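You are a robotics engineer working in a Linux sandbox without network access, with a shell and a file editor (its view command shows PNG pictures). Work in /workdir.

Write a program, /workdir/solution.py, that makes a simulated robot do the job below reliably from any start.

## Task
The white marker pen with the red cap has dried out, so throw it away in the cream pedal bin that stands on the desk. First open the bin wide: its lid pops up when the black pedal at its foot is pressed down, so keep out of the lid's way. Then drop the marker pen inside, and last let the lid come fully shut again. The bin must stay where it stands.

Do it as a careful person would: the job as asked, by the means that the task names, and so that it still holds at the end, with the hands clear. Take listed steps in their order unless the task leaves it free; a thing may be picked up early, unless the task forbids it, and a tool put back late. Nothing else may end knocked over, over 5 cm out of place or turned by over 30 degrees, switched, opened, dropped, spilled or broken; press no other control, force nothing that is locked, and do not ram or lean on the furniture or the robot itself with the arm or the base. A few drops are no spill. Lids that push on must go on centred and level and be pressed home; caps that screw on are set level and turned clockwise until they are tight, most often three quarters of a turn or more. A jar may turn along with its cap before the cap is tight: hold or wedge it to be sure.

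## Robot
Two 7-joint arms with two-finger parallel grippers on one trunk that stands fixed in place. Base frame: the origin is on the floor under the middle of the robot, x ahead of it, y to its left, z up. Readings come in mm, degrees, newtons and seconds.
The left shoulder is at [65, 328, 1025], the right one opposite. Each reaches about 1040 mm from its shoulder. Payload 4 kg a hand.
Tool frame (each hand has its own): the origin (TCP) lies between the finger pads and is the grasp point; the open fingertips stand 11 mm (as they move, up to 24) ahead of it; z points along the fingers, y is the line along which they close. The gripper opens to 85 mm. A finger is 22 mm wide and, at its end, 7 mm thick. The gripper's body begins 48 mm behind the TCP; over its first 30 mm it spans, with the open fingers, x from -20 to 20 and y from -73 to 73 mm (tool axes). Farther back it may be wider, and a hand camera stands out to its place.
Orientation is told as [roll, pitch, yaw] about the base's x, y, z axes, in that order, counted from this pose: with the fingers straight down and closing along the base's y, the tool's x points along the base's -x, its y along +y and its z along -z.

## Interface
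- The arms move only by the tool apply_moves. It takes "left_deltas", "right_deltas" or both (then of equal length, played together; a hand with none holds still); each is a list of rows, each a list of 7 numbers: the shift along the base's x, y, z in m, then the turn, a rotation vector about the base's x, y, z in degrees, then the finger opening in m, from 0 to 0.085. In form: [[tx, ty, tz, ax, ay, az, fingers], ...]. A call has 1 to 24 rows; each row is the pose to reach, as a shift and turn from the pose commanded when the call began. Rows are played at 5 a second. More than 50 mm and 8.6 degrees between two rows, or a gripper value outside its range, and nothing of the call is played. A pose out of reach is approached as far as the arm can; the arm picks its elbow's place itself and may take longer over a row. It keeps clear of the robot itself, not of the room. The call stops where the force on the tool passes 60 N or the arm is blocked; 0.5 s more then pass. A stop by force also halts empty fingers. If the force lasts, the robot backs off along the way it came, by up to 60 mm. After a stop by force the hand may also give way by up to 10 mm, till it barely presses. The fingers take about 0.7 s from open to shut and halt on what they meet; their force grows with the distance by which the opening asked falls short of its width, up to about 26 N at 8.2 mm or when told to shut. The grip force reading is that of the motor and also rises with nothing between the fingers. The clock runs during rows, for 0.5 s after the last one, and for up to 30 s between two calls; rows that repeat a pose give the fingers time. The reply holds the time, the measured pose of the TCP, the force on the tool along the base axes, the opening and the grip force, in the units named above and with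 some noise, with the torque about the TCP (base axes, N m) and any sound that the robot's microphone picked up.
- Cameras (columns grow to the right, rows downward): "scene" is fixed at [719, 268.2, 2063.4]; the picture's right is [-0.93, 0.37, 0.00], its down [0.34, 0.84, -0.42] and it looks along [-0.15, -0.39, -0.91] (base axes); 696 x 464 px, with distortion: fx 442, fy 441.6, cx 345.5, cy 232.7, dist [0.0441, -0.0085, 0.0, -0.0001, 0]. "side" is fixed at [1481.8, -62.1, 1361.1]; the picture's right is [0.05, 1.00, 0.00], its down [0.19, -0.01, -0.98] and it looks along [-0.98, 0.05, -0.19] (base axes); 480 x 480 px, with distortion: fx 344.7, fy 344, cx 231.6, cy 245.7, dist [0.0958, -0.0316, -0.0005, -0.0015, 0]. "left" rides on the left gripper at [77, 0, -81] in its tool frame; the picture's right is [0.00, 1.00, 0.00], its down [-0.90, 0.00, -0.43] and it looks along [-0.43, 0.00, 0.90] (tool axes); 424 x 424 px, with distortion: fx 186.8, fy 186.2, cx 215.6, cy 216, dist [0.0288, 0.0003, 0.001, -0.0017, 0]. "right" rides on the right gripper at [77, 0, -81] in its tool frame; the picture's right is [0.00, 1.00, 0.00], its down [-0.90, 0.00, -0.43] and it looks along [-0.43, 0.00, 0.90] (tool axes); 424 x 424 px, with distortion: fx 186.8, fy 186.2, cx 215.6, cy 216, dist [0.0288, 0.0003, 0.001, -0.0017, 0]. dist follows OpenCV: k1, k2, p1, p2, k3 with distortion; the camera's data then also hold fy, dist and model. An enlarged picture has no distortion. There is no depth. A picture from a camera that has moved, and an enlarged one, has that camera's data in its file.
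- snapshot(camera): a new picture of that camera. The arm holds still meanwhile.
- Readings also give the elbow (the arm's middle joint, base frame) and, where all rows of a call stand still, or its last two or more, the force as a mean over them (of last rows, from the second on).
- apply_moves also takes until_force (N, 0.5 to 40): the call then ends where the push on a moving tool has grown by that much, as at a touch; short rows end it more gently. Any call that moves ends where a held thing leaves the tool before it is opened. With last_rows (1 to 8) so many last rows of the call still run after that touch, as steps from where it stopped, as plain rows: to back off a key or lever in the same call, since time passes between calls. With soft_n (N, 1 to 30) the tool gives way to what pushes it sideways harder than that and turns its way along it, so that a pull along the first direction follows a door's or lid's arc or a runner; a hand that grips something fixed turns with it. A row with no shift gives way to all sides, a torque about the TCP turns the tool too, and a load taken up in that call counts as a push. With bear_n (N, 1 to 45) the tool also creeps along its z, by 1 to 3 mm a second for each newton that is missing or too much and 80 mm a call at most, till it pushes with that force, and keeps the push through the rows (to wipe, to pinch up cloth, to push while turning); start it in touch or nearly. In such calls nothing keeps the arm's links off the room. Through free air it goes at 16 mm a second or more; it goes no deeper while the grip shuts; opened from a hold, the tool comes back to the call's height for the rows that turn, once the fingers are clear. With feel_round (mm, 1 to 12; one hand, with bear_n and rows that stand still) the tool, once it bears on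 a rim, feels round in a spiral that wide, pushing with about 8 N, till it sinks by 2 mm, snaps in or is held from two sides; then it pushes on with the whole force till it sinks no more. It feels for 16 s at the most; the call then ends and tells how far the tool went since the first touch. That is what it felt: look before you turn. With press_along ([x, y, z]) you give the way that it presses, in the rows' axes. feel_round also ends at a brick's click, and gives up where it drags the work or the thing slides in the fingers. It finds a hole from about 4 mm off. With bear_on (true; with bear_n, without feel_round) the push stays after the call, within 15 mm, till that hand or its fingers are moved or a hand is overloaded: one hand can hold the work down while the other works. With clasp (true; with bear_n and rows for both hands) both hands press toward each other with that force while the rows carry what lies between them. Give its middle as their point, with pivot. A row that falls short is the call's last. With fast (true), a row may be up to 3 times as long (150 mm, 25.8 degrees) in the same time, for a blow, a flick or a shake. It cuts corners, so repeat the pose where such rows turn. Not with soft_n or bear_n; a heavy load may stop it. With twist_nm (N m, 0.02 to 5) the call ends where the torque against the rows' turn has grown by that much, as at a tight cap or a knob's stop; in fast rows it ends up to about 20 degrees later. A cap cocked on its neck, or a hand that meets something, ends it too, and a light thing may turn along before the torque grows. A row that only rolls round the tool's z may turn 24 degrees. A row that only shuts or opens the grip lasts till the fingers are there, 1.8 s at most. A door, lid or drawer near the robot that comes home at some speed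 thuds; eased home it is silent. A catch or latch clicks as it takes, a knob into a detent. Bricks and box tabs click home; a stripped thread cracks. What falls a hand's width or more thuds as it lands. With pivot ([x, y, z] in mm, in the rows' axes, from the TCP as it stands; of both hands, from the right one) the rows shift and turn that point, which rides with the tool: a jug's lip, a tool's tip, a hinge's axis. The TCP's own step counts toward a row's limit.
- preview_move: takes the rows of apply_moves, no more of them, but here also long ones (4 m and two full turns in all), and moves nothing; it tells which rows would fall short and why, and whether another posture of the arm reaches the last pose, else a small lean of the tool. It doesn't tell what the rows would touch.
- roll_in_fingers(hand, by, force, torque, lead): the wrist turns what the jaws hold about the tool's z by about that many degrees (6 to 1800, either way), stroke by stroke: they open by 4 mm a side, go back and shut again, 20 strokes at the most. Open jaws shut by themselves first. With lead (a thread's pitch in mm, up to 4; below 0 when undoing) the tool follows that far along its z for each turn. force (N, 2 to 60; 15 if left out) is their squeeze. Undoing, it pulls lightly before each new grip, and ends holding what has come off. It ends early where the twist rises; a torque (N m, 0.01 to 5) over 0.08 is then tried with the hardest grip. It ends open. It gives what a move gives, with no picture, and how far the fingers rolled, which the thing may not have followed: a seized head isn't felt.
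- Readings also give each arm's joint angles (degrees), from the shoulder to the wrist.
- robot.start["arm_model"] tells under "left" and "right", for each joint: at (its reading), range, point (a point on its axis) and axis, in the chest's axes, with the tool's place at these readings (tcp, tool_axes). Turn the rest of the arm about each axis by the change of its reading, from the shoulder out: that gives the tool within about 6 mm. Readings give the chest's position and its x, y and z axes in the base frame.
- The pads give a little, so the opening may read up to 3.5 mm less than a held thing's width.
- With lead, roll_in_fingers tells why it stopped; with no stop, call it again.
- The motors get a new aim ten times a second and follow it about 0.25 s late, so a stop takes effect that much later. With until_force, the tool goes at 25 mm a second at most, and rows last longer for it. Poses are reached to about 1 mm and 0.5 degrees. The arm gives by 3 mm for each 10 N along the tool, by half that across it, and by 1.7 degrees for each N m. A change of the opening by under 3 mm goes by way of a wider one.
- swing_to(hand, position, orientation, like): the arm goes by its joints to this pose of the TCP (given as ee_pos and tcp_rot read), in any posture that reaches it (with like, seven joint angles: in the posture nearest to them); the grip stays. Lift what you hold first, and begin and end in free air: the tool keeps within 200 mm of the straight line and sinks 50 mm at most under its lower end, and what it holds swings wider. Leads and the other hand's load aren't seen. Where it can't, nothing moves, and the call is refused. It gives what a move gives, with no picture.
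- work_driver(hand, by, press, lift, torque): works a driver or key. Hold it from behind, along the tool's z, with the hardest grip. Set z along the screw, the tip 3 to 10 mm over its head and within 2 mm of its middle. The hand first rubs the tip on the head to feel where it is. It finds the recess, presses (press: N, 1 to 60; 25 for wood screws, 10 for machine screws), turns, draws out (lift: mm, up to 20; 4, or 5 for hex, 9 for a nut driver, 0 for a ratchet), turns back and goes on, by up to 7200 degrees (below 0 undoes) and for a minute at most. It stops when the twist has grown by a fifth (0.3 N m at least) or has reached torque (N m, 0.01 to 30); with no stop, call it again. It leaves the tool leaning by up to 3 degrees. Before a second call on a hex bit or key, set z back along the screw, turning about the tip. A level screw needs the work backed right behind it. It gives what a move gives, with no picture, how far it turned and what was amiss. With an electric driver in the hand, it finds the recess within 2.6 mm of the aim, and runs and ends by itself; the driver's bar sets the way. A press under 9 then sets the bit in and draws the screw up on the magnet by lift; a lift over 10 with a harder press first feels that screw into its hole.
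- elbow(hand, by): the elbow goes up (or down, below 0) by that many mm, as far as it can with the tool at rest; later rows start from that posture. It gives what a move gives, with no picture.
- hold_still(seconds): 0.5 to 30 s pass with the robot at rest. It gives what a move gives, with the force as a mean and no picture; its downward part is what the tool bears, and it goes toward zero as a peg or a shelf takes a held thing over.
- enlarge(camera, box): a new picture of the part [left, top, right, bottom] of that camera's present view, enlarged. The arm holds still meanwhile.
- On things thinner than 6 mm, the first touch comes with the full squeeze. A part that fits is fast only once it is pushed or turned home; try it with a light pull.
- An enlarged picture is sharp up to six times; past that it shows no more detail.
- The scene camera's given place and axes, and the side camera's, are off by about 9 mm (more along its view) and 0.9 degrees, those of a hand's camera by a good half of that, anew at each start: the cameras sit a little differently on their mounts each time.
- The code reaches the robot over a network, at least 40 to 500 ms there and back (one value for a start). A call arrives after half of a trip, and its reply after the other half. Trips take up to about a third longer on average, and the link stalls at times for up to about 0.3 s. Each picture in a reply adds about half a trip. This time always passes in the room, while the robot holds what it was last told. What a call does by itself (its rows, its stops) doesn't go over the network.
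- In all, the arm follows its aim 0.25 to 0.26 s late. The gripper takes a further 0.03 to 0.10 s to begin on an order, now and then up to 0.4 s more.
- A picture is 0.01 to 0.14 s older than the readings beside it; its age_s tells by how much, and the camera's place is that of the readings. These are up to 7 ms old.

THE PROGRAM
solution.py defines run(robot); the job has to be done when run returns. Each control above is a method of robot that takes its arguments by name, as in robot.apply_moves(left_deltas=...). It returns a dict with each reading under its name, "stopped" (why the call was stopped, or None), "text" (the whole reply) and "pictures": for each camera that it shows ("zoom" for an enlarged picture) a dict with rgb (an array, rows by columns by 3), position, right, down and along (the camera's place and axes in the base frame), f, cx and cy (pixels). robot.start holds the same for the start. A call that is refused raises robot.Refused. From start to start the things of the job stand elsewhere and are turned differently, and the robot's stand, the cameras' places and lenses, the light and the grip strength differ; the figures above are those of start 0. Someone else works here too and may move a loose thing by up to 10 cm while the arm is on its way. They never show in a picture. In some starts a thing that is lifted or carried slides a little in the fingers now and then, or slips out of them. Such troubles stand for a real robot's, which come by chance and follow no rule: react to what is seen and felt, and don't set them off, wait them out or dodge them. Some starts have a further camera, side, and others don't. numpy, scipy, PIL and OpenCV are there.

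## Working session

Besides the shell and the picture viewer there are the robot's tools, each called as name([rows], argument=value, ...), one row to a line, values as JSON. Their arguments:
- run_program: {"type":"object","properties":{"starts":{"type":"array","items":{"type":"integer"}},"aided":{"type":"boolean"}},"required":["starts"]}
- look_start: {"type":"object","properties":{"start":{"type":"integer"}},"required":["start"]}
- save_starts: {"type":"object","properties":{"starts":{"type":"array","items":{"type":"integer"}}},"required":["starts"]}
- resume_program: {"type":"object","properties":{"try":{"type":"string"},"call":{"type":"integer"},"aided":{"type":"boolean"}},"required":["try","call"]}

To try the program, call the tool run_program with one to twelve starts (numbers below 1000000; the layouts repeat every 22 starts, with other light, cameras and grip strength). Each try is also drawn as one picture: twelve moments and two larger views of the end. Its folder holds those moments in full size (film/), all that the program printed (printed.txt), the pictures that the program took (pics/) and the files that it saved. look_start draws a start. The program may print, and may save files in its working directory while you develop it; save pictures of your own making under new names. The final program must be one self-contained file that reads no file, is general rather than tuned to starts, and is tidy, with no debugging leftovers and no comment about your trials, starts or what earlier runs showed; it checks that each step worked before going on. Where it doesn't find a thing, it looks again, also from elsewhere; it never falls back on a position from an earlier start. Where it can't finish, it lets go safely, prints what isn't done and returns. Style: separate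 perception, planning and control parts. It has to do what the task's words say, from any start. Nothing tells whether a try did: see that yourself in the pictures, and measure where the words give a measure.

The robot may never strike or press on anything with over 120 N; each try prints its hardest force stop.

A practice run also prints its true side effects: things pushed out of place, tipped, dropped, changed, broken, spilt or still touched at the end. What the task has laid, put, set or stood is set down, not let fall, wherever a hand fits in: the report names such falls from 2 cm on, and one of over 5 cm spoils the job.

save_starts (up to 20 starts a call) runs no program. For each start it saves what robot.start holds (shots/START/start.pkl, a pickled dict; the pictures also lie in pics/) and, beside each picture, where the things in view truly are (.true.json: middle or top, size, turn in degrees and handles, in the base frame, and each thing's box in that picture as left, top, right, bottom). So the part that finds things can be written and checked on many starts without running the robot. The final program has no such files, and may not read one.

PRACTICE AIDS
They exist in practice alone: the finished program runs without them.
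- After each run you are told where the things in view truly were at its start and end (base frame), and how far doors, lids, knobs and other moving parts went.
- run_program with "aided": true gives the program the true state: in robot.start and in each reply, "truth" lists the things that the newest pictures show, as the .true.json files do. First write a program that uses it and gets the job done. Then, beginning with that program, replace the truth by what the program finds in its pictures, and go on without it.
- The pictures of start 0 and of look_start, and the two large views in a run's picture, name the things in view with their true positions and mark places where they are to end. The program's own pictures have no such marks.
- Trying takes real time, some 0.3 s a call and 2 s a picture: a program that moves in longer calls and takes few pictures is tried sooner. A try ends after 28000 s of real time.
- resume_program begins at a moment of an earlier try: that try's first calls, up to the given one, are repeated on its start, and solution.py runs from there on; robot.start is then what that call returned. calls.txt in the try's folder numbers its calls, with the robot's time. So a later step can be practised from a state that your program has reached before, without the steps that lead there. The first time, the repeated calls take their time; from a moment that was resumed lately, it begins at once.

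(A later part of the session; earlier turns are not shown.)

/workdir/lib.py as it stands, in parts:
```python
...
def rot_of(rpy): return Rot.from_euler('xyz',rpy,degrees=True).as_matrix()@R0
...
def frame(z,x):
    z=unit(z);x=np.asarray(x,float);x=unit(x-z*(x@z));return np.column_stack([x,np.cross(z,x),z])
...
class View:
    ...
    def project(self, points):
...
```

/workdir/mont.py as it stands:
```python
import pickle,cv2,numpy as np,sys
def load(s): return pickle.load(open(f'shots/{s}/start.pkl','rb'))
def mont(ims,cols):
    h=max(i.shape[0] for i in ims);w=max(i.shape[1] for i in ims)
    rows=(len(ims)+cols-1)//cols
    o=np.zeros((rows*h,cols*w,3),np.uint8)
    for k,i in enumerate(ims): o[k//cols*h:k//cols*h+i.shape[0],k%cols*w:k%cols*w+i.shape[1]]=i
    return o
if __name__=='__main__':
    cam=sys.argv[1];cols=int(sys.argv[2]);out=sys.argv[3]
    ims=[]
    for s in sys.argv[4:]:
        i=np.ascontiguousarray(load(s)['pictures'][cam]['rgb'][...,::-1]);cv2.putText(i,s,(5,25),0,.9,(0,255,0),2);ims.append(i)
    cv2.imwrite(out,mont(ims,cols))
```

View /workdir/v/a.png

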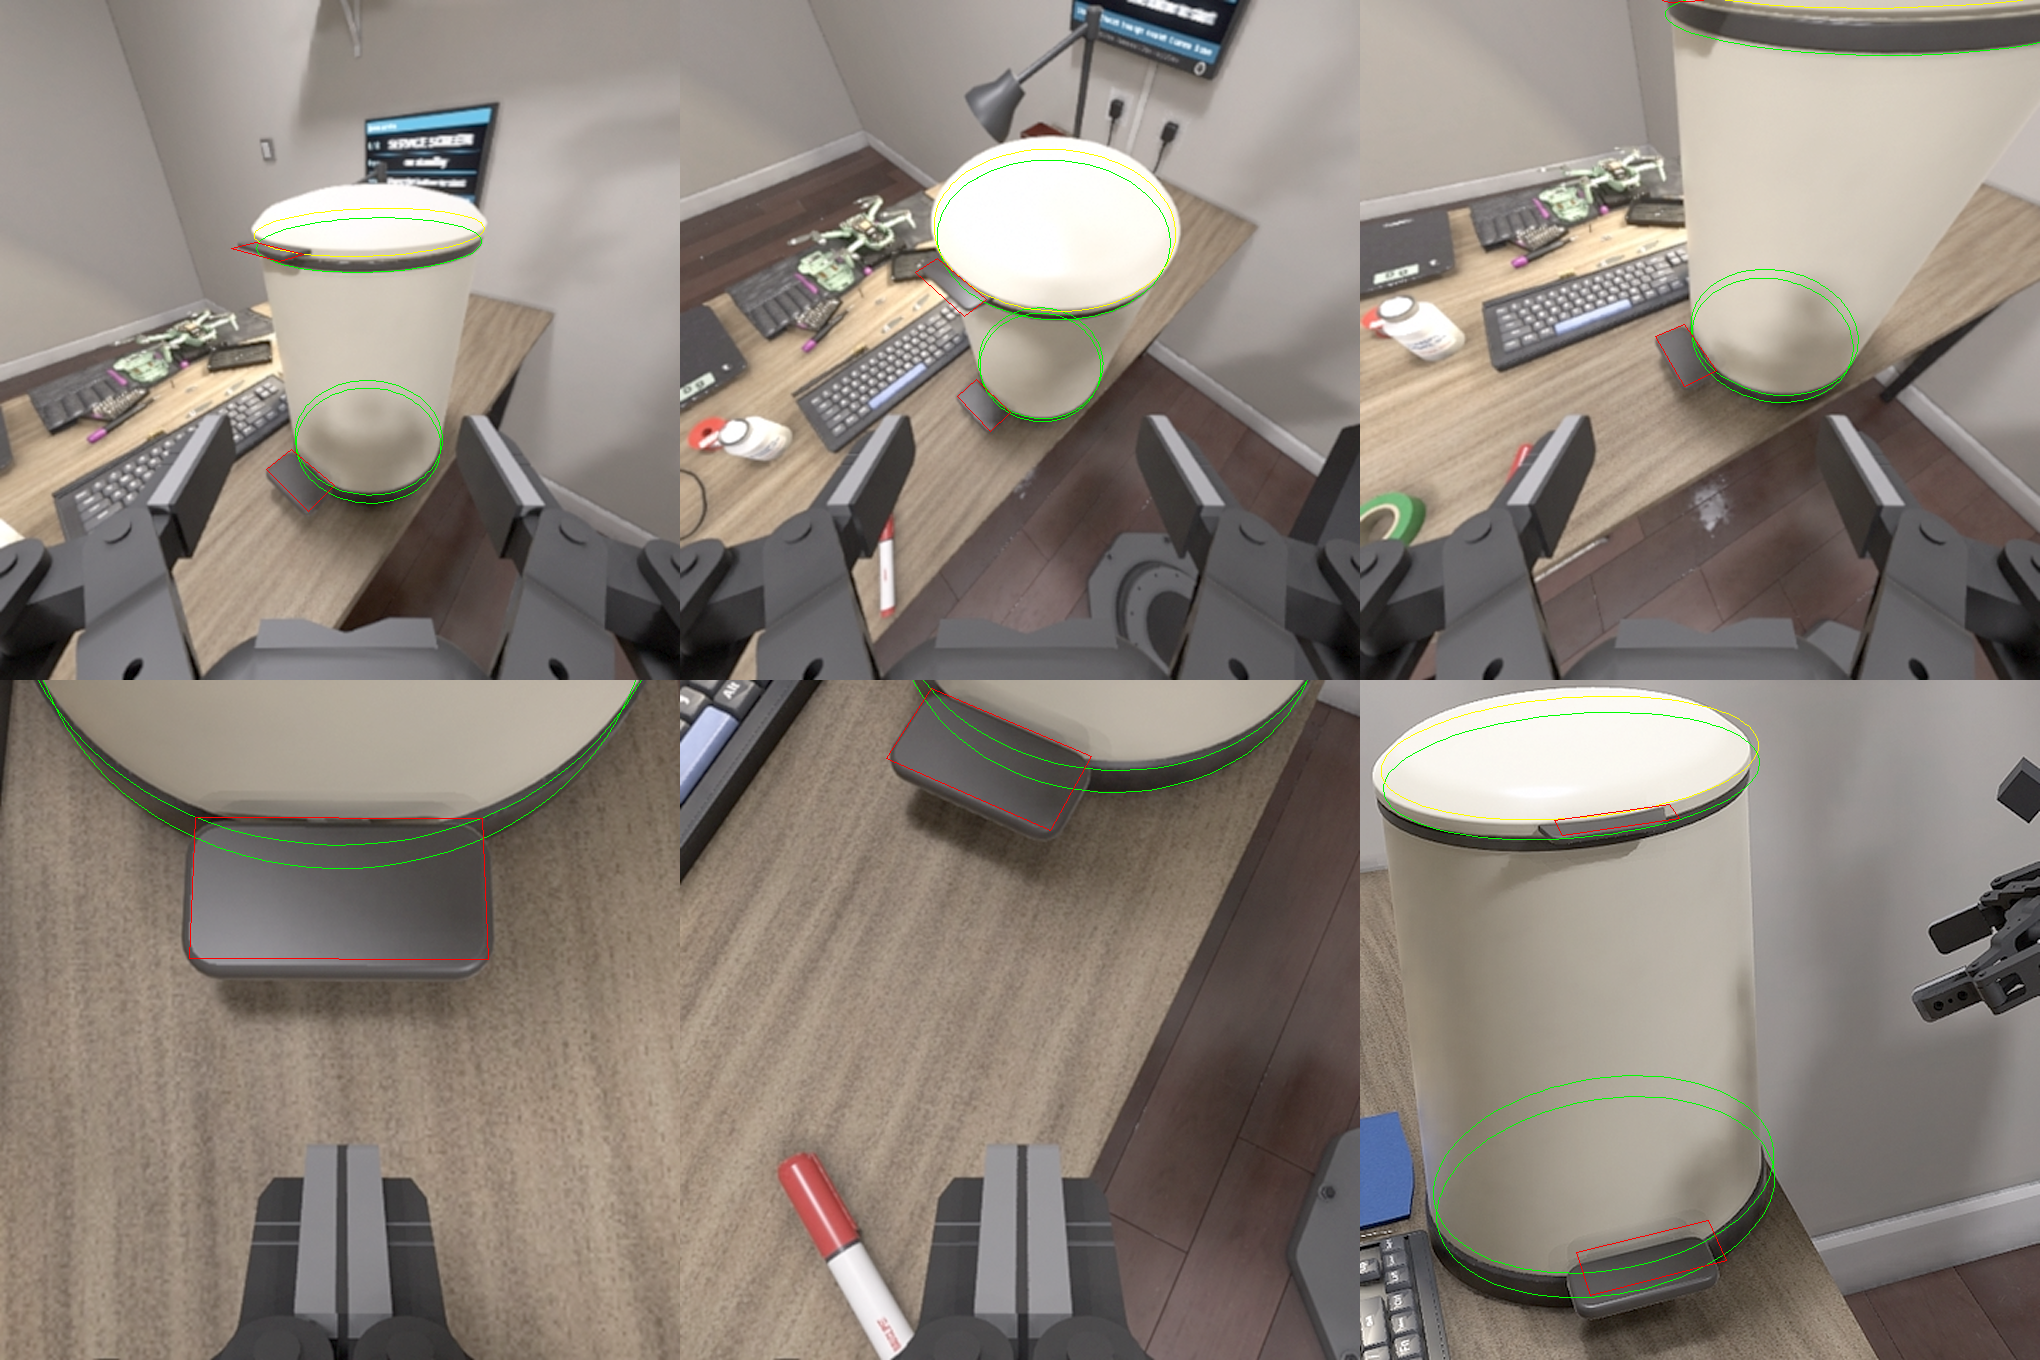

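View /workdir/v/b.png

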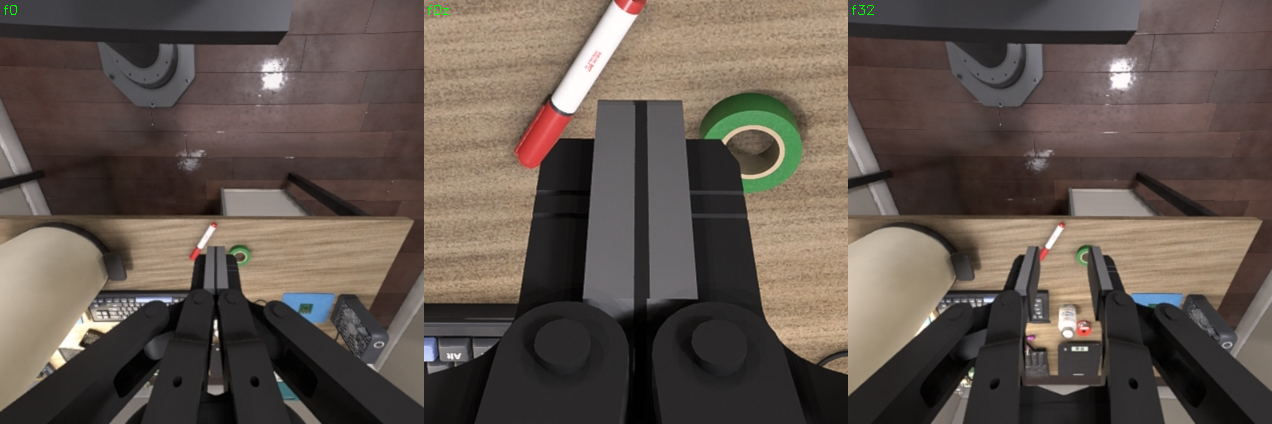

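```bash
cd /workdir; cat > t3.py <<'E'
from lib import *
from mont import *
ims=[]
for s in [0,1,2,3,4,5,17,9]:
  for c in ('left','right'):
    st=load(s);v=View(st['pictures'][c]);im=v.rgb[...,::-1].copy()
    p=np.array(st[c+'_ee_pos']);R=rot_of(st[c+'_tcp_rot'])
    for sg in(1,-1):
        P=p+np.array([[11,sg*42.5,11],[11,sg*49.5,11],[11,sg*49.5,-26.5],[11,sg*42.5,-26.5]])@R.T
        cv2.polylines(im,[np.int32(v.project(P)*16)],True,(0,255,0),1,cv2.LINE_AA,4)
    ims.append(im[120:])
cv2.imwrite('v/a.png',mont(ims,4))
E
python3 t3.py
```

```text
(no output)
```

View /workdir/v/a.png

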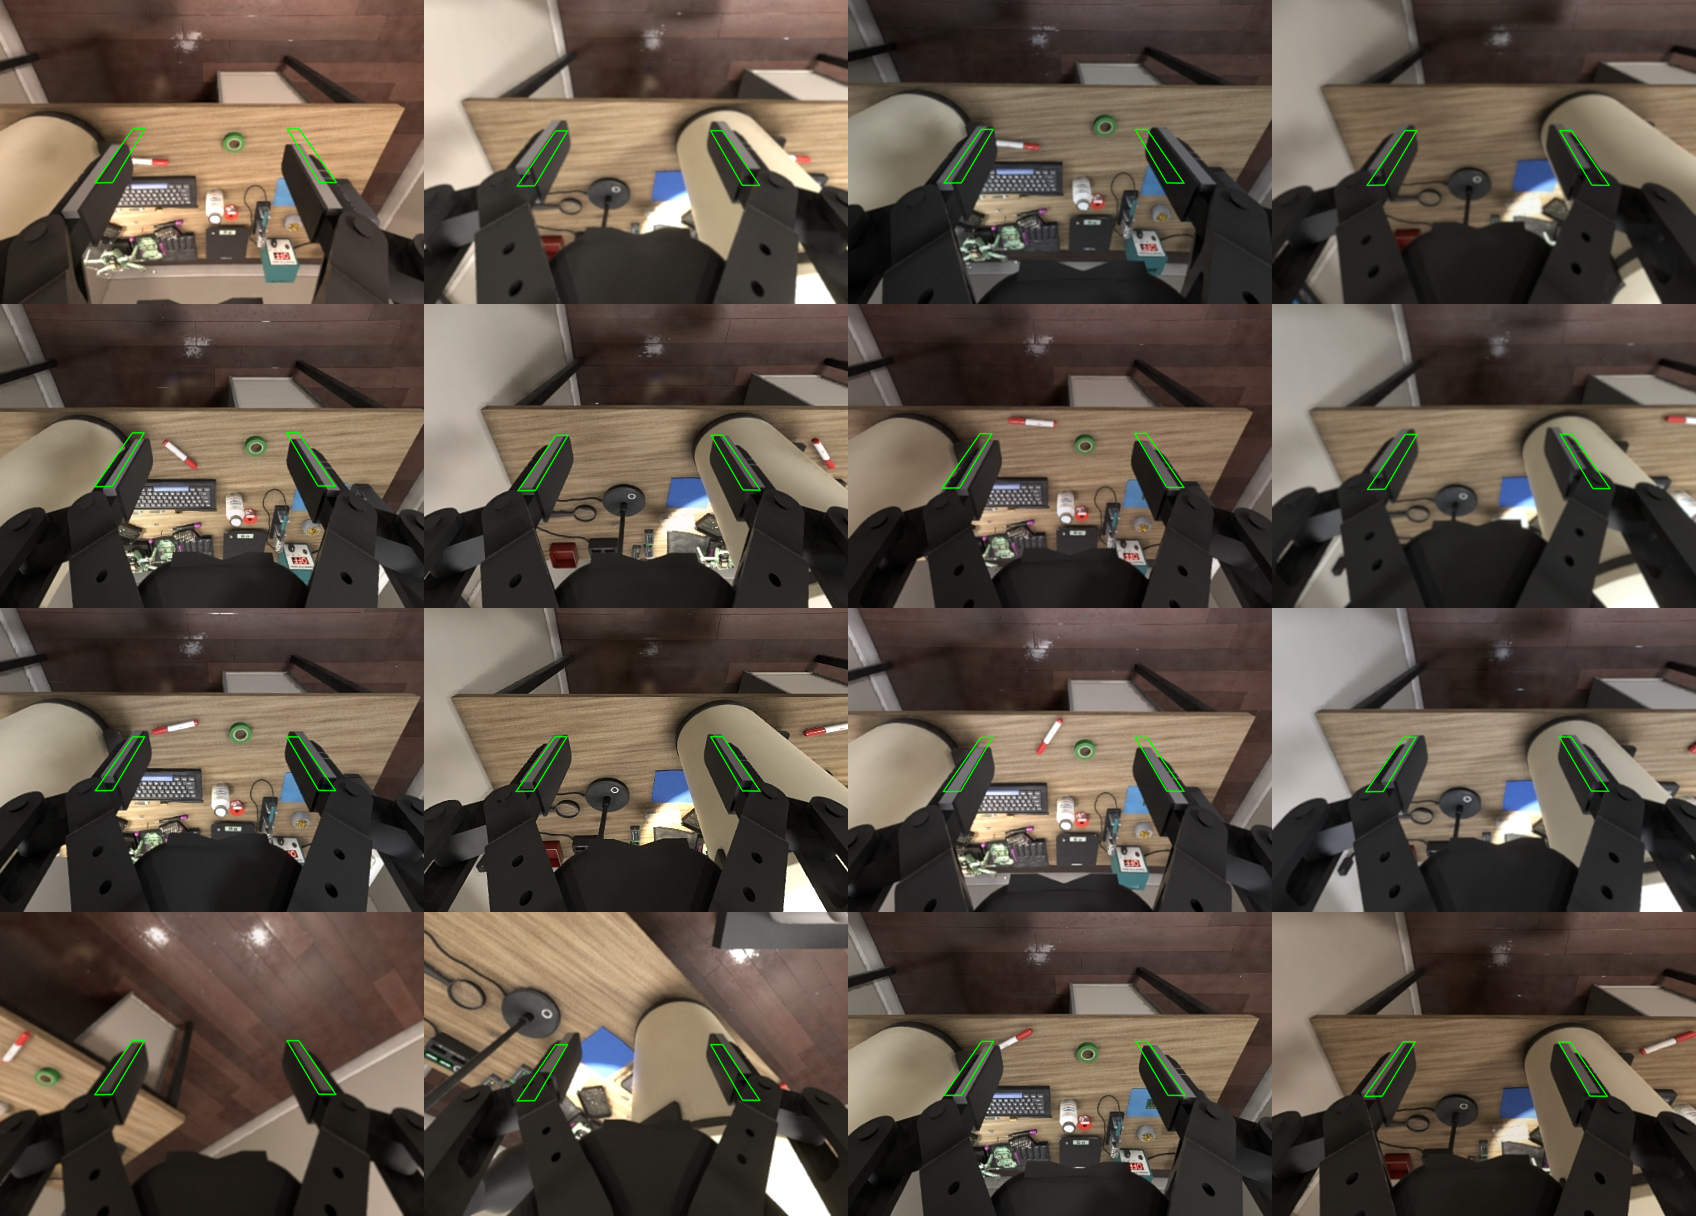

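```bash
mkdir -p /workdir/src; cd /workdir/src; cat > 0_head.py <<'E'
"""Throw the white marker pen with the red cap into the cream pedal bin.

One hand fetches the pen. The other holds the pedal down while the pen is dropped in, and then
eases the lid shut.

Lengths are in mm, angles in radians and places in the base frame. The pose of a thing is
[x, y, z, yaw]. The bin's origin is the middle of its foot and its x points to the pedal. The pen's
origin is its middle and its x points to the cap. The pose of a hand is (position, rotation matrix).
"""
import itertools
from dataclasses import dataclass, replace

import cv2
import numpy as np
from scipy import ndimage
from scipy.spatial.transform import Rotation

HANDS = ("left", "right")
UP = np.array([0.0, 0.0, 1.0])
FINGERS_DOWN = np.diag([-1.0, 1.0, -1.0])
CAMERA_IN_TOOL = np.array([77.0, 0.0, -81.0])
CAMERA_LEAN = np.radians(25.5)
WIDE_OPEN = 85.0

BIN_RADIUS = 125.0
RIM_HEIGHT = 345.0
HINGE = np.array([-125.0, 0.0, 349.0])
LID_PROFILE = np.array([[126.0, 0.0], [126.0, 7.0], [119.0, 16.0], [100.0, 24.0], [60.0, 30.0]])
PEDAL_MIDDLE = np.array([151.0, 0.0, 44.0])
PEDAL_HALF_SIZE = np.array([24.0, 46.0])
PEDAL_TRAVEL = 29.0

PEN_RADIUS = 9.0
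PEN_HALF_LENGTH = 67.5
PEN_WHITE = (-60.0, 20.0)


def unit(vector):
    vector = np.asarray(vector, float)
    return vector / np.linalg.norm(vector, axis=-1, keepdims=True)


def turn(axis, angle):
    return Rotation.from_rotvec(unit(axis) * angle).as_matrix()


def heading(yaw):
    return np.stack([np.cos(yaw), np.sin(yaw), np.zeros_like(yaw)], -1)


def place(poses, points):
    """Points given in a thing's frame, in the base frame; for one pose or for a row of poses."""
    poses, points = np.asarray(poses, float), np.asarray(points, float)
    x, y, z, yaw = poses.T.reshape((4,) + poses.shape[:-1] + (1,) * (points.ndim - 1))
    a, b, c = np.moveaxis(points, -1, 0)
    cos, sin = np.cos(yaw), np.sin(yaw)
    return np.stack([x + cos * a - sin * b, y + sin * a + cos * b, z + c], -1)


def relative(pose, points):
    """Points given in the base frame, in a thing's frame."""
    return (np.asarray(points, float) - pose[:3]) @ turn(UP, pose[3])


E
cat > 1_perception.py <<'E'
# --------------------------------------------------------------------------------------------------
# Perception
# --------------------------------------------------------------------------------------------------

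class View:
    """A picture with its camera. For a hand's camera, `opening` tells where the fingers hide it."""

    def __init__(self, picture, shift=0.0, opening=None):
        self.eye = np.array(picture["position"], float) + shift
        self.axes = Rotation.from_matrix([picture["right"], picture["down"], picture["along"]]).as_matrix()
        self.focal = np.array([picture["f"], picture.get("fy") or picture["f"]], float)
        self.centre = np.array([picture["cx"], picture["cy"]], float)
        self.dist = np.zeros(5) if picture.get("dist") is None else np.array(picture["dist"], float)
        self.opening = opening
        rgb = np.asarray(picture["rgb"], np.float32)
        red, green, blue = np.moveaxis(np.log(rgb + 20), -1, 0)
        self.size = np.array(red.shape[::-1])
        self.layers = {"light": rgb.mean(2) / 255, "red": red - green, "white": blue}
        self._slopes = {}

    def project(self, points):
        """Pixels of the points, and which of them are in view."""
        x, y, depth = np.moveaxis((points - self.eye) @ self.axes.T, -1, 0)
        x, y = x / np.maximum(depth, 1), y / np.maximum(depth, 1)
        r2 = np.minimum(x * x + y * y, 3)
        k1, k2, p1, p2, k3 = self.dist
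        gain = 1 + r2 * (k1 + r2 * (k2 + r2 * k3))
        pixels = self.centre + self.focal * np.stack([x * gain + 2 * p1 * x * y + p2 * (r2 + 2 * x * x),
                                                      y * gain + 2 * p2 * x * y + p1 * (r2 + 2 * y * y)], -1)
        seen = (depth > 1) & ((pixels > 1) & (pixels < self.size - 2)).all(-1)
        if self.opening is not None:
            seen &= (y < 0.1) | ((y < 0.6) & (np.abs(x) < (self.opening / 2 - 4) / 115))
        return pixels, seen

    def on_level(self, pixels, height):
        """Where the rays through the pixels meet a level plane; rays that miss it are left out."""
        matrix = np.vstack([np.column_stack([np.diag(self.focal), self.centre]), UP])
        flat = cv2.undistortPoints(np.array(pixels, float).reshape(-1, 1, 2), matrix, self.dist)[:, 0]
        rays = np.column_stack([flat, np.ones(len(flat))]) @ self.axes
        rays = rays[rays[:, 2] < -0.1]
        return self.eye + rays * (height - self.eye[2]) / rays[:, 2:]

    @staticmethod
    def _read(image, pixels):
        return ndimage.map_coordinates(image, [pixels[..., 1], pixels[..., 0]], order=1, mode="nearest")

    def sample(self, layer, points):
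        pixels, seen = self.project(points)
        return self._read(self.layers[layer], pixels), seen

    def support(self, layer, strokes, blur):
        """How well each stroke lies on an edge that rises to its left: -1 to 1, and 0 if unseen."""
        blur = 0.5 * round(2 * float(np.clip(blur, 1, 12)))
        if (layer, blur) not in self._slopes:
            self._slopes[layer, blur] = [2.5 * blur * ndimage.gaussian_filter(self.layers[layer], blur, order)
                                         for order in ((0, 1), (1, 0))]
        ends, seen = self.project(strokes)
        way = ends[..., 1, :] - ends[..., 0, :]
        way /= np.linalg.norm(way, axis=-1, keepdims=True) + 1e-9
        across, down = (self._read(slope, ends.mean(-2)) for slope in self._slopes[layer, blur])
        rise = across * way[..., 1] - down * way[..., 0]
        return seen.all(-1) * rise / (np.abs(rise) + (0.08 if layer == "light" else 0.4))


def strokes_along(corners, spacing):
    """Short strokes (start, end) along a line of corners."""
    corners = np.asarray(corners, float)
    points = [np.linspace(a, b, max(1, round(np.linalg.norm(b - a) / spacing)), endpoint=False)
              for a, b in zip(corners, corners[1:])]
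    points = np.vstack(points + [corners[-1:]])
    return np.stack([points[:-1], points[1:]], 1)


def circle(radius, height, count=60):
    angles = np.linspace(0, 2 * np.pi, count + 1)
    return strokes_along(radius * heading(angles) + height * UP, np.inf)


def fit_outline(view, outline, pose, steps, rounds, span=2):
    """The pose near the given one at which a thing's outline lies best on the picture's edges.

    outline(eye) gives {layer: strokes} in the thing's frame. The search grid is halved each round.
    """
    pose, steps = np.array(pose, float), np.array(steps, float)
    for _ in range(rounds):
        grid = [np.arange(-span, span + 1) * step if step else [0.0] for step in steps]
        poses = pose + np.array(list(itertools.product(*grid)))
        total = np.zeros(len(poses))
        for layer, strokes in outline(relative(pose, view.eye)).items():
            if len(strokes):
                distance = np.linalg.norm(place(pose, strokes) - view.eye, axis=-1).mean()
                blur = 0.6 * steps[:3].max() * view.focal[0] / distance
                total += view.support(layer, place(poses, strokes), blur).sum(1)
        if total.max() > 0:
            pose = poses[total.argmax()]
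        steps, span = steps / 2, 2
    return pose


def mean_support(view, pose, strokes):
    """Mean support of the strokes that are in view; 0 if few are."""
    strokes = place(pose, strokes)
    seen = view.project(strokes)[1].all(-1)
    return view.support("light", strokes, 1.5)[seen].mean() if seen.sum() >= 8 else 0.0


def camera_offset(picture, position, rotation):
    """Where a hand's camera really sits (tool axes), from the sides of its shut finger pads."""
    in_tool = dict(picture, position=(picture["position"] - position) @ rotation,
                   **{axis: picture[axis] @ rotation for axis in ("right", "down", "along")})
    pads = np.vstack([strokes_along([[11, a, -13.5], [11, b, -13.5], [11, b, 24], [11, a, 24]], 2)
                      for a, b in ((0.9, 6.5), (-6.5, -0.9))]
                     + [strokes_along([[11, 0.9, 24], [11, 0.9, -13.5]], 2),
                        strokes_along([[11, -6.5, 24], [11, -6.5, -13.5]], 2)])
    pads = pads[pads[:, :, 2].mean(1) < 24]
    view = View(in_tool)
    pose = fit_outline(view, lambda eye: {"light": pads}, np.zeros(4), [1.6, 1.6, 1.6, 0], 4, span=7)
    return -pose[:3] if mean_support(view, pose, pads) > 0.25 else None


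def unhidden(strokes, eye):
    """The strokes that the bin's own body does not hide."""
    middle = strokes.mean(1)
    ray = eye - middle
    nearest = -(middle[:, :2] * ray[:, :2]).sum(1) / (ray[:, :2] ** 2).sum(1)
    to_top = np.where(ray[:, 2] > 1, (HINGE[2] - middle[:, 2]) / np.maximum(ray[:, 2], 1), 1)
    passing = middle + np.clip(nearest, 0, np.clip(to_top, 0, 1))[:, None] * ray
    return strokes[np.hypot(passing[:, 0], passing[:, 1]) > BIN_RADIUS - 4]


def lid_strokes(eye, angle=0.0):
    """The contour of the domed lid, opened by that angle."""
    swing = turn([0, -1, 0], angle)
    eye = (eye - HINGE) @ swing - [BIN_RADIUS, 0, 0]
    outward = heading(np.linspace(0, 2 * np.pi, 61))
    sight = eye - BIN_RADIUS * outward
    normals = np.column_stack([sight[:, 2], -(sight * outward).sum(1)]) * (1 if eye[2] > 0 else -1)
    radius, height = LID_PROFILE[(normals @ LID_PROFILE.T).argmax(1)].T
    points = radius[:, None] * outward + height[:, None] * UP + [BIN_RADIUS, 0, 0]
    return strokes_along((points if eye[2] > 0 else points[::-1]) @ swing.T + HINGE, np.inf)


def body_strokes(eye):
    """The borders of the bin's two black rings, and the flanks of its cream body."""
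    rings = np.vstack([circle(123, 335)[:, ::-1], circle(123, 22), circle(125, 1, 30)[:, ::-1]])
    facing = np.arctan2(eye[1], eye[0])
    aside = np.arccos(min(1.0, 122 / np.hypot(eye[0], eye[1])))
    left, right = 122 * heading(facing - aside), 122 * heading(facing + aside)
    return np.vstack([unhidden(rings, eye), strokes_along([left + 330 * UP, left + 30 * UP], 25),
                      strokes_along([right + 30 * UP, right + 330 * UP], 25)])


def pedal_strokes(eye):
    corners = [[-1, 0.85], [-0.7, 1], [0.7, 1], [1, 0.85], [1, -0.85], [0.7, -1], [-0.7, -1], [-1, -0.85]]
    corners = np.array(corners) * PEDAL_HALF_SIZE
    towards_eye = (corners * (eye - PEDAL_MIDDLE)[:2]).sum(1) > 0
    points = np.column_stack([corners, np.where(towards_eye, -7.0, -2.0)]) + PEDAL_MIDDLE
    return unhidden(strokes_along(points, 5), eye)


def tab_strokes():
    return strokes_along([[123, 36, 352], [146, 36, 352], [146, -36, 352], [123, -36, 352]], 8)


def round_outline(eye):
    return {"light": np.vstack([lid_strokes(eye), body_strokes(eye)])}


def bin_outline(eye):
    return {"light": np.vstack([lid_strokes(eye), body_strokes(eye), pedal_strokes(eye)])}


def foot_outline(eye):
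    return {"light": np.vstack([body_strokes(eye), pedal_strokes(eye)])}


def pedal_evidence(view, pose, yaws):
    """For each yaw of the bin, how clearly the picture shows the pedal and the lid's tab there."""
    evidence = []
    for yaw in yaws:
        turned = np.append(pose[:3], yaw)
        parts = (pedal_strokes(relative(turned, view.eye)), tab_strokes())
        evidence.append(sum(view.support("light", place(turned, part), 2).sum() * weight
                            for part, weight in zip(parts, (1.0, 2.0)) if len(part)))
    return np.array(evidence)


def lid_candidates(view, count=4):
    """Bin poses at which a picture from above shows a bright, smooth disc of the lid's size."""
    cell = 6.0
    x, y = np.meshgrid(np.arange(-100, 1300, cell), np.arange(-1100, 1100, cell), indexing="ij")
    a, b = np.meshgrid(*[np.arange(-24, 25) * cell] * 2, indexing="ij")
    radius = np.hypot(a, b) + 1e-9
    ring = np.exp(-0.5 * ((radius - BIN_RADIUS) / 4) ** 2)
    ring, disc = ring / ring.sum(), (radius < 105) / (radius < 105).sum()
    found = []
    for desk in np.arange(600.0, 901.0, 30.0):
        light, seen = view.sample("light", np.stack([x, y, np.full_like(x, desk + HINGE[2])], -1))
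        light = ndimage.gaussian_filter(light.astype(float), 0.8)
        slope_x, slope_y = np.gradient(light)
        steep = np.hypot(slope_x, slope_y)
        edge = -sum(cv2.filter2D(seen * slope / (steep + 0.02), -1, ring * way / radius)
                    for slope, way in ((slope_x, a), (slope_y, b)))
        score = edge * cv2.filter2D(seen * light / (1 + steep / 0.02), -1, disc)
        peaks = np.argwhere((score == ndimage.maximum_filter(score, 25)) & (score > 0.05))
        found += [(score[i, j], np.array([x[i, j], y[i, j], desk, 0.0])) for i, j in peaks]
    return [pose for _, pose in sorted(found, key=lambda item: -item[0])[:count]]


def find_bin(view):
    """The pose of the shut bin in a picture from above, or None."""
    poses = [fit_outline(view, round_outline, pose, [4, 4, 10, 0], 3) for pose in lid_candidates(view)]
    fits = [mean_support(view, pose, lid_strokes(relative(pose, view.eye))) for pose in poses]
    if not poses or max(fits) < 0.4:
        return None
    pose = poses[int(np.argmax(fits))]
    yaws = np.radians(np.arange(-180, 180, 2))
    pose[3] = yaws[pedal_evidence(view, pose, yaws).argmax()]
    return pose


def measure_bin(view, guess):
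    """The bin's pose from a nearer picture of all of it, and whether that shows the pedal; or None."""
    pose = fit_outline(view, round_outline, guess, [16, 16, 16, 0], 3, span=4)
    yaws = guess[3] + np.radians(np.arange(-180, 180, 2))
    pose[3] = yaws[pedal_evidence(view, pose, yaws).argmax()]
    pose = fit_outline(view, bin_outline, pose, [2, 2, 2, 0.02], 3)
    eye = relative(pose, view.eye)
    if mean_support(view, pose, round_outline(eye)["light"]) < 0.3:
        return None
    return pose, mean_support(view, pose, pedal_strokes(eye)) > 0.35


def measure_pedal(view, guess):
    """The bin's pose from a close picture of its pedal, or None."""
    pose = fit_outline(view, foot_outline, guess, [4, 4, 0, 0.03], 3, span=3)
    return pose if mean_support(view, pose, pedal_strokes(relative(pose, view.eye))) > 0.35 else None


def lid_angle(view, pose):
    """How far the lid stands open, or None if the picture does not show it."""
    eye = relative(pose, view.eye)
    angles = np.radians(np.arange(-3, 96))
    fits = [mean_support(view, pose, lid_strokes(eye, angle)) for angle in angles]
    return angles[int(np.argmax(fits))] if max(fits) > 0.25 else None


def pen_outline(eye):
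    """The pen's red cap and white barrel, as seen from the eye."""
    facing = unit(eye * [0, 1, 1])
    side = np.cross(facing, [1, 0, 0])

    def band(first, last, radius):
        first, last = np.array([first, 0, 0]), np.array([last, 0, 0])
        return [strokes_along([first - radius * side, last - radius * side], 5),
                strokes_along([last + radius * side, first + radius * side], 5)]

    def border(x):
        return strokes_along([[x, 0, 0] + 8 * facing + way * side for way in (5, -5)], 1.5)

    low, high = PEN_WHITE
    return {"red": np.vstack(band(high + 3, 62, 9.7) + [border(high), border(low)[:, ::-1]]),
            "white": np.vstack(band(low + 2, high - 2, PEN_RADIUS) + [border(low), border(high)[:, ::-1]])}


def pen_likeness(view, poses):
    """0 to 1: a red strip of the cap's size in line with a white one, both set off on all sides."""
    cap, barrel = np.linspace(26, 60, 6), np.linspace(-54, 14, 8)

    def strip(layer, xs, y):
        points = np.column_stack([xs, np.full(len(xs), y), np.zeros(len(xs))])
        values, seen = view.sample(layer, place(poses, points))
        return np.where(seen, values, np.nan)

    red, white = strip("red", cap, 0), strip("white", barrel, 0)
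    contrasts = [(red - strip("red", cap, y)) / 0.5 for y in (-16, 16)]
    contrasts += [(white - strip("white", barrel, y)) / 0.3 for y in (-16, 16)]
    contrasts += [(red - strip("red", barrel[2:], 0)) / 0.5, (red - strip("red", [77], 0)) / 0.5,
                  (white - strip("white", [-74], 0)) / 0.3]
    parts = [np.tanh(np.nan_to_num(contrast)).clip(0, 1).mean(1) for contrast in contrasts]
    return np.prod(parts, 0) ** 0.5


def red_blobs(view):
    """Pixel centres of the red patches in the picture."""
    red = ndimage.gaussian_filter(view.layers["red"], 0.8)
    centres = []
    for level in (0.35, 0.6):
        _, _, stats, middles = cv2.connectedComponentsWithStats(np.uint8(red > np.median(red) + level))
        centres += list(middles[1:][stats[1:, cv2.CC_STAT_AREA] >= 8])
    return np.array(centres).reshape(-1, 2)


def find_pen(view, level):
    """The pose of the pen where it lies on a surface of that height, or None."""
    blobs = red_blobs(view)
    caps = view.on_level(blobs, level + PEN_RADIUS) if len(blobs) else []
    yaws = np.radians(np.arange(-180, 180, 4))
    best, likeness = None, 0.4
    for cap in caps:
        poses = np.vstack([np.column_stack([cap - back * heading(yaws), yaws]) for back in (38, 44, 50)])
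        scores = pen_likeness(view, poses)
        if scores.max() > likeness:
            best, likeness = poses[scores.argmax()], scores.max()
    return None if best is None else fit_outline(view, pen_outline, best, [2, 2, 0, 0.03], 3, span=3)


def pen_in_bin(view, pose):
    """Whether a picture into the open bin shows the red cap on its dark floor."""
    a, b = np.meshgrid(*[np.arange(-112.0, 113.0, 4.0)] * 2)
    floor = np.stack([a, b, np.full_like(a, 25.0)], -1)[np.hypot(a, b) < 112]
    eye = relative(pose, view.eye)
    at_rim = floor + (eye - floor) * (RIM_HEIGHT - 25) / (eye[2] - 25)
    red, seen = view.sample("red", place(pose, floor))
    red = red[seen & (np.hypot(at_rim[:, 0], at_rim[:, 1]) < 112)]
    return len(red) > 200 and (red > np.median(red) + 0.35).sum() >= 12


E
cd ..; cat > t4.py <<'E'
exec(open('src/0_head.py').read()+open('src/1_perception.py').read())
import json,glob,time,os
from mont import *
def truth(s):
    T={}
    for f in glob.glob(f'shots/{s}/pics/*.true.json'):
        for t in json.load(open(f))['things']: T[t['name']]=t
    l=T['pedal bin lid'];d=np.array(l['handles'][0])-l['pivot'];yaw=np.arctan2(d[1],d[0])
    m=T['marker pen']
    return np.array([*(np.array(l['pivot'][:2])+125*heading(yaw)[:2]),750,yaw]),np.array([*m['centre'],np.radians(m['yaw'])])
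def err(a,b):
    if a is None: return None
    d=a-b;d[3]=(np.degrees(d[3])+180)%360-180;return np.round(d,1)
if __name__=='__main__':
  np.set_printoptions(suppress=True)
  for s in sorted(int(x) for x in os.listdir('shots')):
    st=load(s);B,P=truth(s);v=View(st['pictures']['scene']);t=time.time()
    b=find_bin(v);t1=time.time()
    if b is None: print(s,'NO BIN');continue
    p=find_pen(v,b[2])
    yaws=np.radians(np.arange(-180,180,2));e=pedal_evidence(v,b,yaws);far=np.abs((yaws-B[3]+np.pi)%(2*np.pi)-np.pi)>.4
    print(s,err(b,B),'%.2f'%mean_support(v,b,lid_strokes(relative(b,v.eye))),'ev %.1f/%.1f'%(e[~far].max(),e[far].max()),err(p,P),p is not None and '%.2f'%pen_likeness(v,p[None])[0],'%.1fs %.1fs'%(t1-t,time.time()-t1))
E
python3 t4.py
```

```text
0 [ -5.  16. -35.  10.] 0.80 ev 16.6/12.6 [ -7.   26.9 -35.   -0.7] 0.55 1.5s 0.4s
1 [-30.  -16.  -22.5  10. ] 0.80 ev 19.5/9.4 [-33.3 -13.9 -22.5  -0.7] 0.71 1.1s 0.4s
2 [ -8. -17. -10.   0.] 0.72 ev 24.9/14.0 [ -8.  -21.  -10.   -0.7] 0.77 1.1s 0.6s
3 [ -14.  -10.  -10. -178.] 0.82 ev 7.3/17.2 [-16.1 -10.7 -10.   -0.3] 0.77 1.8s 0.5s
4 [ 28.   0. -25.  26.] 0.75 ev 7.6/8.0 [ 32.2   4.9 -25.    0. ] 0.70 1.3s 0.4s
5 [-15.   -3.   -2.5 -76. ] 0.85 ev 12.0/14.6 [-20.6   0.6  -2.5  -0.9] 0.81 1.2s 0.3s
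6 [  2.    4.  -12.5   8. ] 0.84 ev 20.2/8.7 [  6.3   4.2 -12.5  -1. ] 0.76 1.2s 0.4s
7 [ 10.  -8.  -5. -68.] 0.80 ev 14.6/19.8 [14.9 -4.  -5.  -1.1] 0.70 1.3s 0.5s
8 [ -4.  10. -35. -82.] 0.84 ev 10.5/12.4 [ -1.6  24.6 -35.   -0.6] 0.50 1.4s 0.3s
9 [-10.   3. -15. -74.] 0.80 ev 10.5/15.6 [-16.7   3.1 -15.   -0.1] 0.72 1.6s 0.4s
10 [-8.4  7.3  0.  -1.9] 0.83 ev 15.2/7.8 [-8.   7.8  0.  -1.6] 0.75 1.3s 0.3s
11 [-12.  10. -25. -54.] 0.76 ev 10.1/17.1 [-17.7  15.8 -25.    0.1] 0.42 1.1s 0.3s
12 [ 15.   14.  -22.5   2. ] 0.74 ev 24.6/17.7 [ 12.1  19.5 -22.5   0.4] 0.77 1.2s 0.4s
13 [  3.  -16.  -32.5 -56. ] 0.81 ev 4.3/7.6 [  1.8 -15.6 -32.5   0.1] 0.62 1.1s 0.3s
14 [ -0.   -3.7 -25.   20.1] 0.81 ev 14.2/11.4 [ -0.9  14.3 -25.    0.1] 0.47 1.1s 0.4s
15 [ -5.   -2.  -17.5 -52. ] 0.69 ev 7.3/13.0 [-11.4  -2.2 -17.5  -0.1] 0.71 1.7s 0.6s
16 [ 22.    7.   -7.5 -72. ] 0.82 ev 2.8/17.3 [28.8 11.9 -7.5 -0.9] 0.60 1.7s 0.6s
17 [ 20.6   1.6 -35.   11. ] 0.73 ev 11.1/8.2 [ 28.7   3.  -35.   -0.4] 0.42 1.7s 0.6s
18 [ -2.4  26.2  -2.5 -14.1] 0.77 ev 12.0/10.1 [-4.3 30.3 -2.5 -0.6] 0.79 1.8s 0.5s
19 [-16.   11.  -17.5 -14. ] 0.84 ev 17.3/15.3 [-13.4  14.7 -17.5  -1.4] 0.71 1.5s 0.5s
20 [ -3. -11. -15.   0.] 0.85 ev 20.4/18.8 [ -5.9  -8.7 -15.   -1.7] 0.68 1.6s 0.6s
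21 [ 11.  11. -25. -74.] 0.83 ev 2.7/16.2 [ 15.4  17.8 -25.   -1. ] 0.51 1.3s 0.3s
22 [ 13.   1. -25. -72.] 0.82 ev 3.8/12.3 [ 10.1   5.9 -25.    0.4] 0.68 1.6s 0.5s
23 [  6.  -3.   5. -76.] 0.82 ev 16.1/22.6 [ 5.9 -1.4  5.  -0.7] 0.66 1.5s 0.4s
24 [ 16. -11.  -5.  -2.] 0.65 ev 21.2/15.4 [ 16.3 -13.   -5.   -0.6] 0.74 1.4s 0.4s
25 [-13.  -2. -10. -82.] 0.80 ev 9.8/10.6 [-13.2   3.9 -10.    0.1] 0.54 1.4s 0.5s
26 [ -7.  -12.  -32.5 -36. ] 0.80 ev 5.5/10.1 [-11.4  -6.7 -32.5   0. ] 0.73 1.7s 0.6s
27 [ -3.    0.  -27.5 -74. ] 0.82 ev 7.5/15.6 [ -5.6   5.3 -27.5  -0.9] 0.79 1.6s 0.5s
28 [  6.   8. -15.   2.] 0.67 ev 18.1/11.3 [ -4.7  12.3 -15.    1.3] 0.59 1.7s 0.5s
29 [ 20. -14. -10.   2.] 0.67 ev 18.6/13.6 [ 11.4 -20.3 -10.    1. ] 0.72 1.4s 0.4s
30 [ -2.   9. -25. -72.] 0.82 ev 9.6/15.8 [ -9.3  15.5 -25.    0.4] 0.60 1.2s 0.3s
31 [  5. -16. -15. -58.] 0.81 ev -3.0/16.7 [ -2.7 -17.2 -15.    0.3] 0.78 1.1s 0.4s
32 [-14.4   3.3 -30.    8.1] 0.83 ev 11.5/7.4 [-17.9   5.4 -30.   -0.1] 0.76 1.1s 0.3s
33 [-11.   -2.  -12.5  18. ] 0.83 ev 12.7/9.4 [-11.7   1.9 -12.5  -1.1] 0.58 1.1s 0.3s
34 [   8.   -13.     2.5 -178. ] 0.83 ev 12.7/18.6 [ 17.  -16.1   2.5  -1.3] 0.78 1.4s 0.4s
35 [-17.  -15.   -2.5 -74. ] 0.81 ev 2.4/21.0 [-16.6 -15.   -2.5  -0.3] 0.71 1.1s 0.4s
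36 [ 1.  -0.7 -5.  20.1] 0.83 ev 10.1/8.0 [ 2.8  0.3 -5.  -0.3] 0.65 1.2s 0.4s
37 [  9. -11. -20. -60.] 0.81 ev 12.6/16.6 [  8.2  -8.7 -20.   -0.1] 0.72 1.3s 0.4s
38 [ -7.  19. -25.   0.] 0.81 ev 15.4/15.0 [ -7.1  23.6 -25.   -1.3] 0.79 1.3s 0.4s
39 [ -7.4 -18.4 -25.  -75. ] 0.80 ev 15.1/24.1 [ -9.  -13.1 -25.    0. ] 0.65 1.3s 0.4s
```

```bash
cd /workdir; cat > t5.py <<'E'
from t4 import *
ims=[]
for s in [0,3,4,5,7,9,13,16,18,19,20,21,25,31,34,35,38,39]:
    st=load(s);B,P=truth(s);v=View(st['pictures']['scene'])
    b=find_bin(v);b[3]=B[3];im=st['pictures']['scene']['rgb'][...,::-1]
    c=v.project(place(b,[40,0,250]))[0];S=3*500/v.focal[0]*.6
    M=np.array([[S,0,160-S*c[0]],[0,S,160-S*c[1]]]);im=cv2.warpAffine(np.ascontiguousarray(im),M,(320,320),flags=cv2.INTER_CUBIC)
    eye=relative(b,v.eye)
    for k in (pedal_strokes(eye),tab_strokes(),lid_strokes(eye)):
        for x in v.project(place(b,k))[0].mean(1): cv2.circle(im,tuple(np.int32(M@[*x,1])),0,(0,255,0),1)
    cv2.putText(im,str(s),(5,20),0,.6,(0,255,0),1);ims.append(im)
cv2.imwrite('v/a.png',mont(ims,6))
E
python3 t5.py
```

```text
(no output)
```

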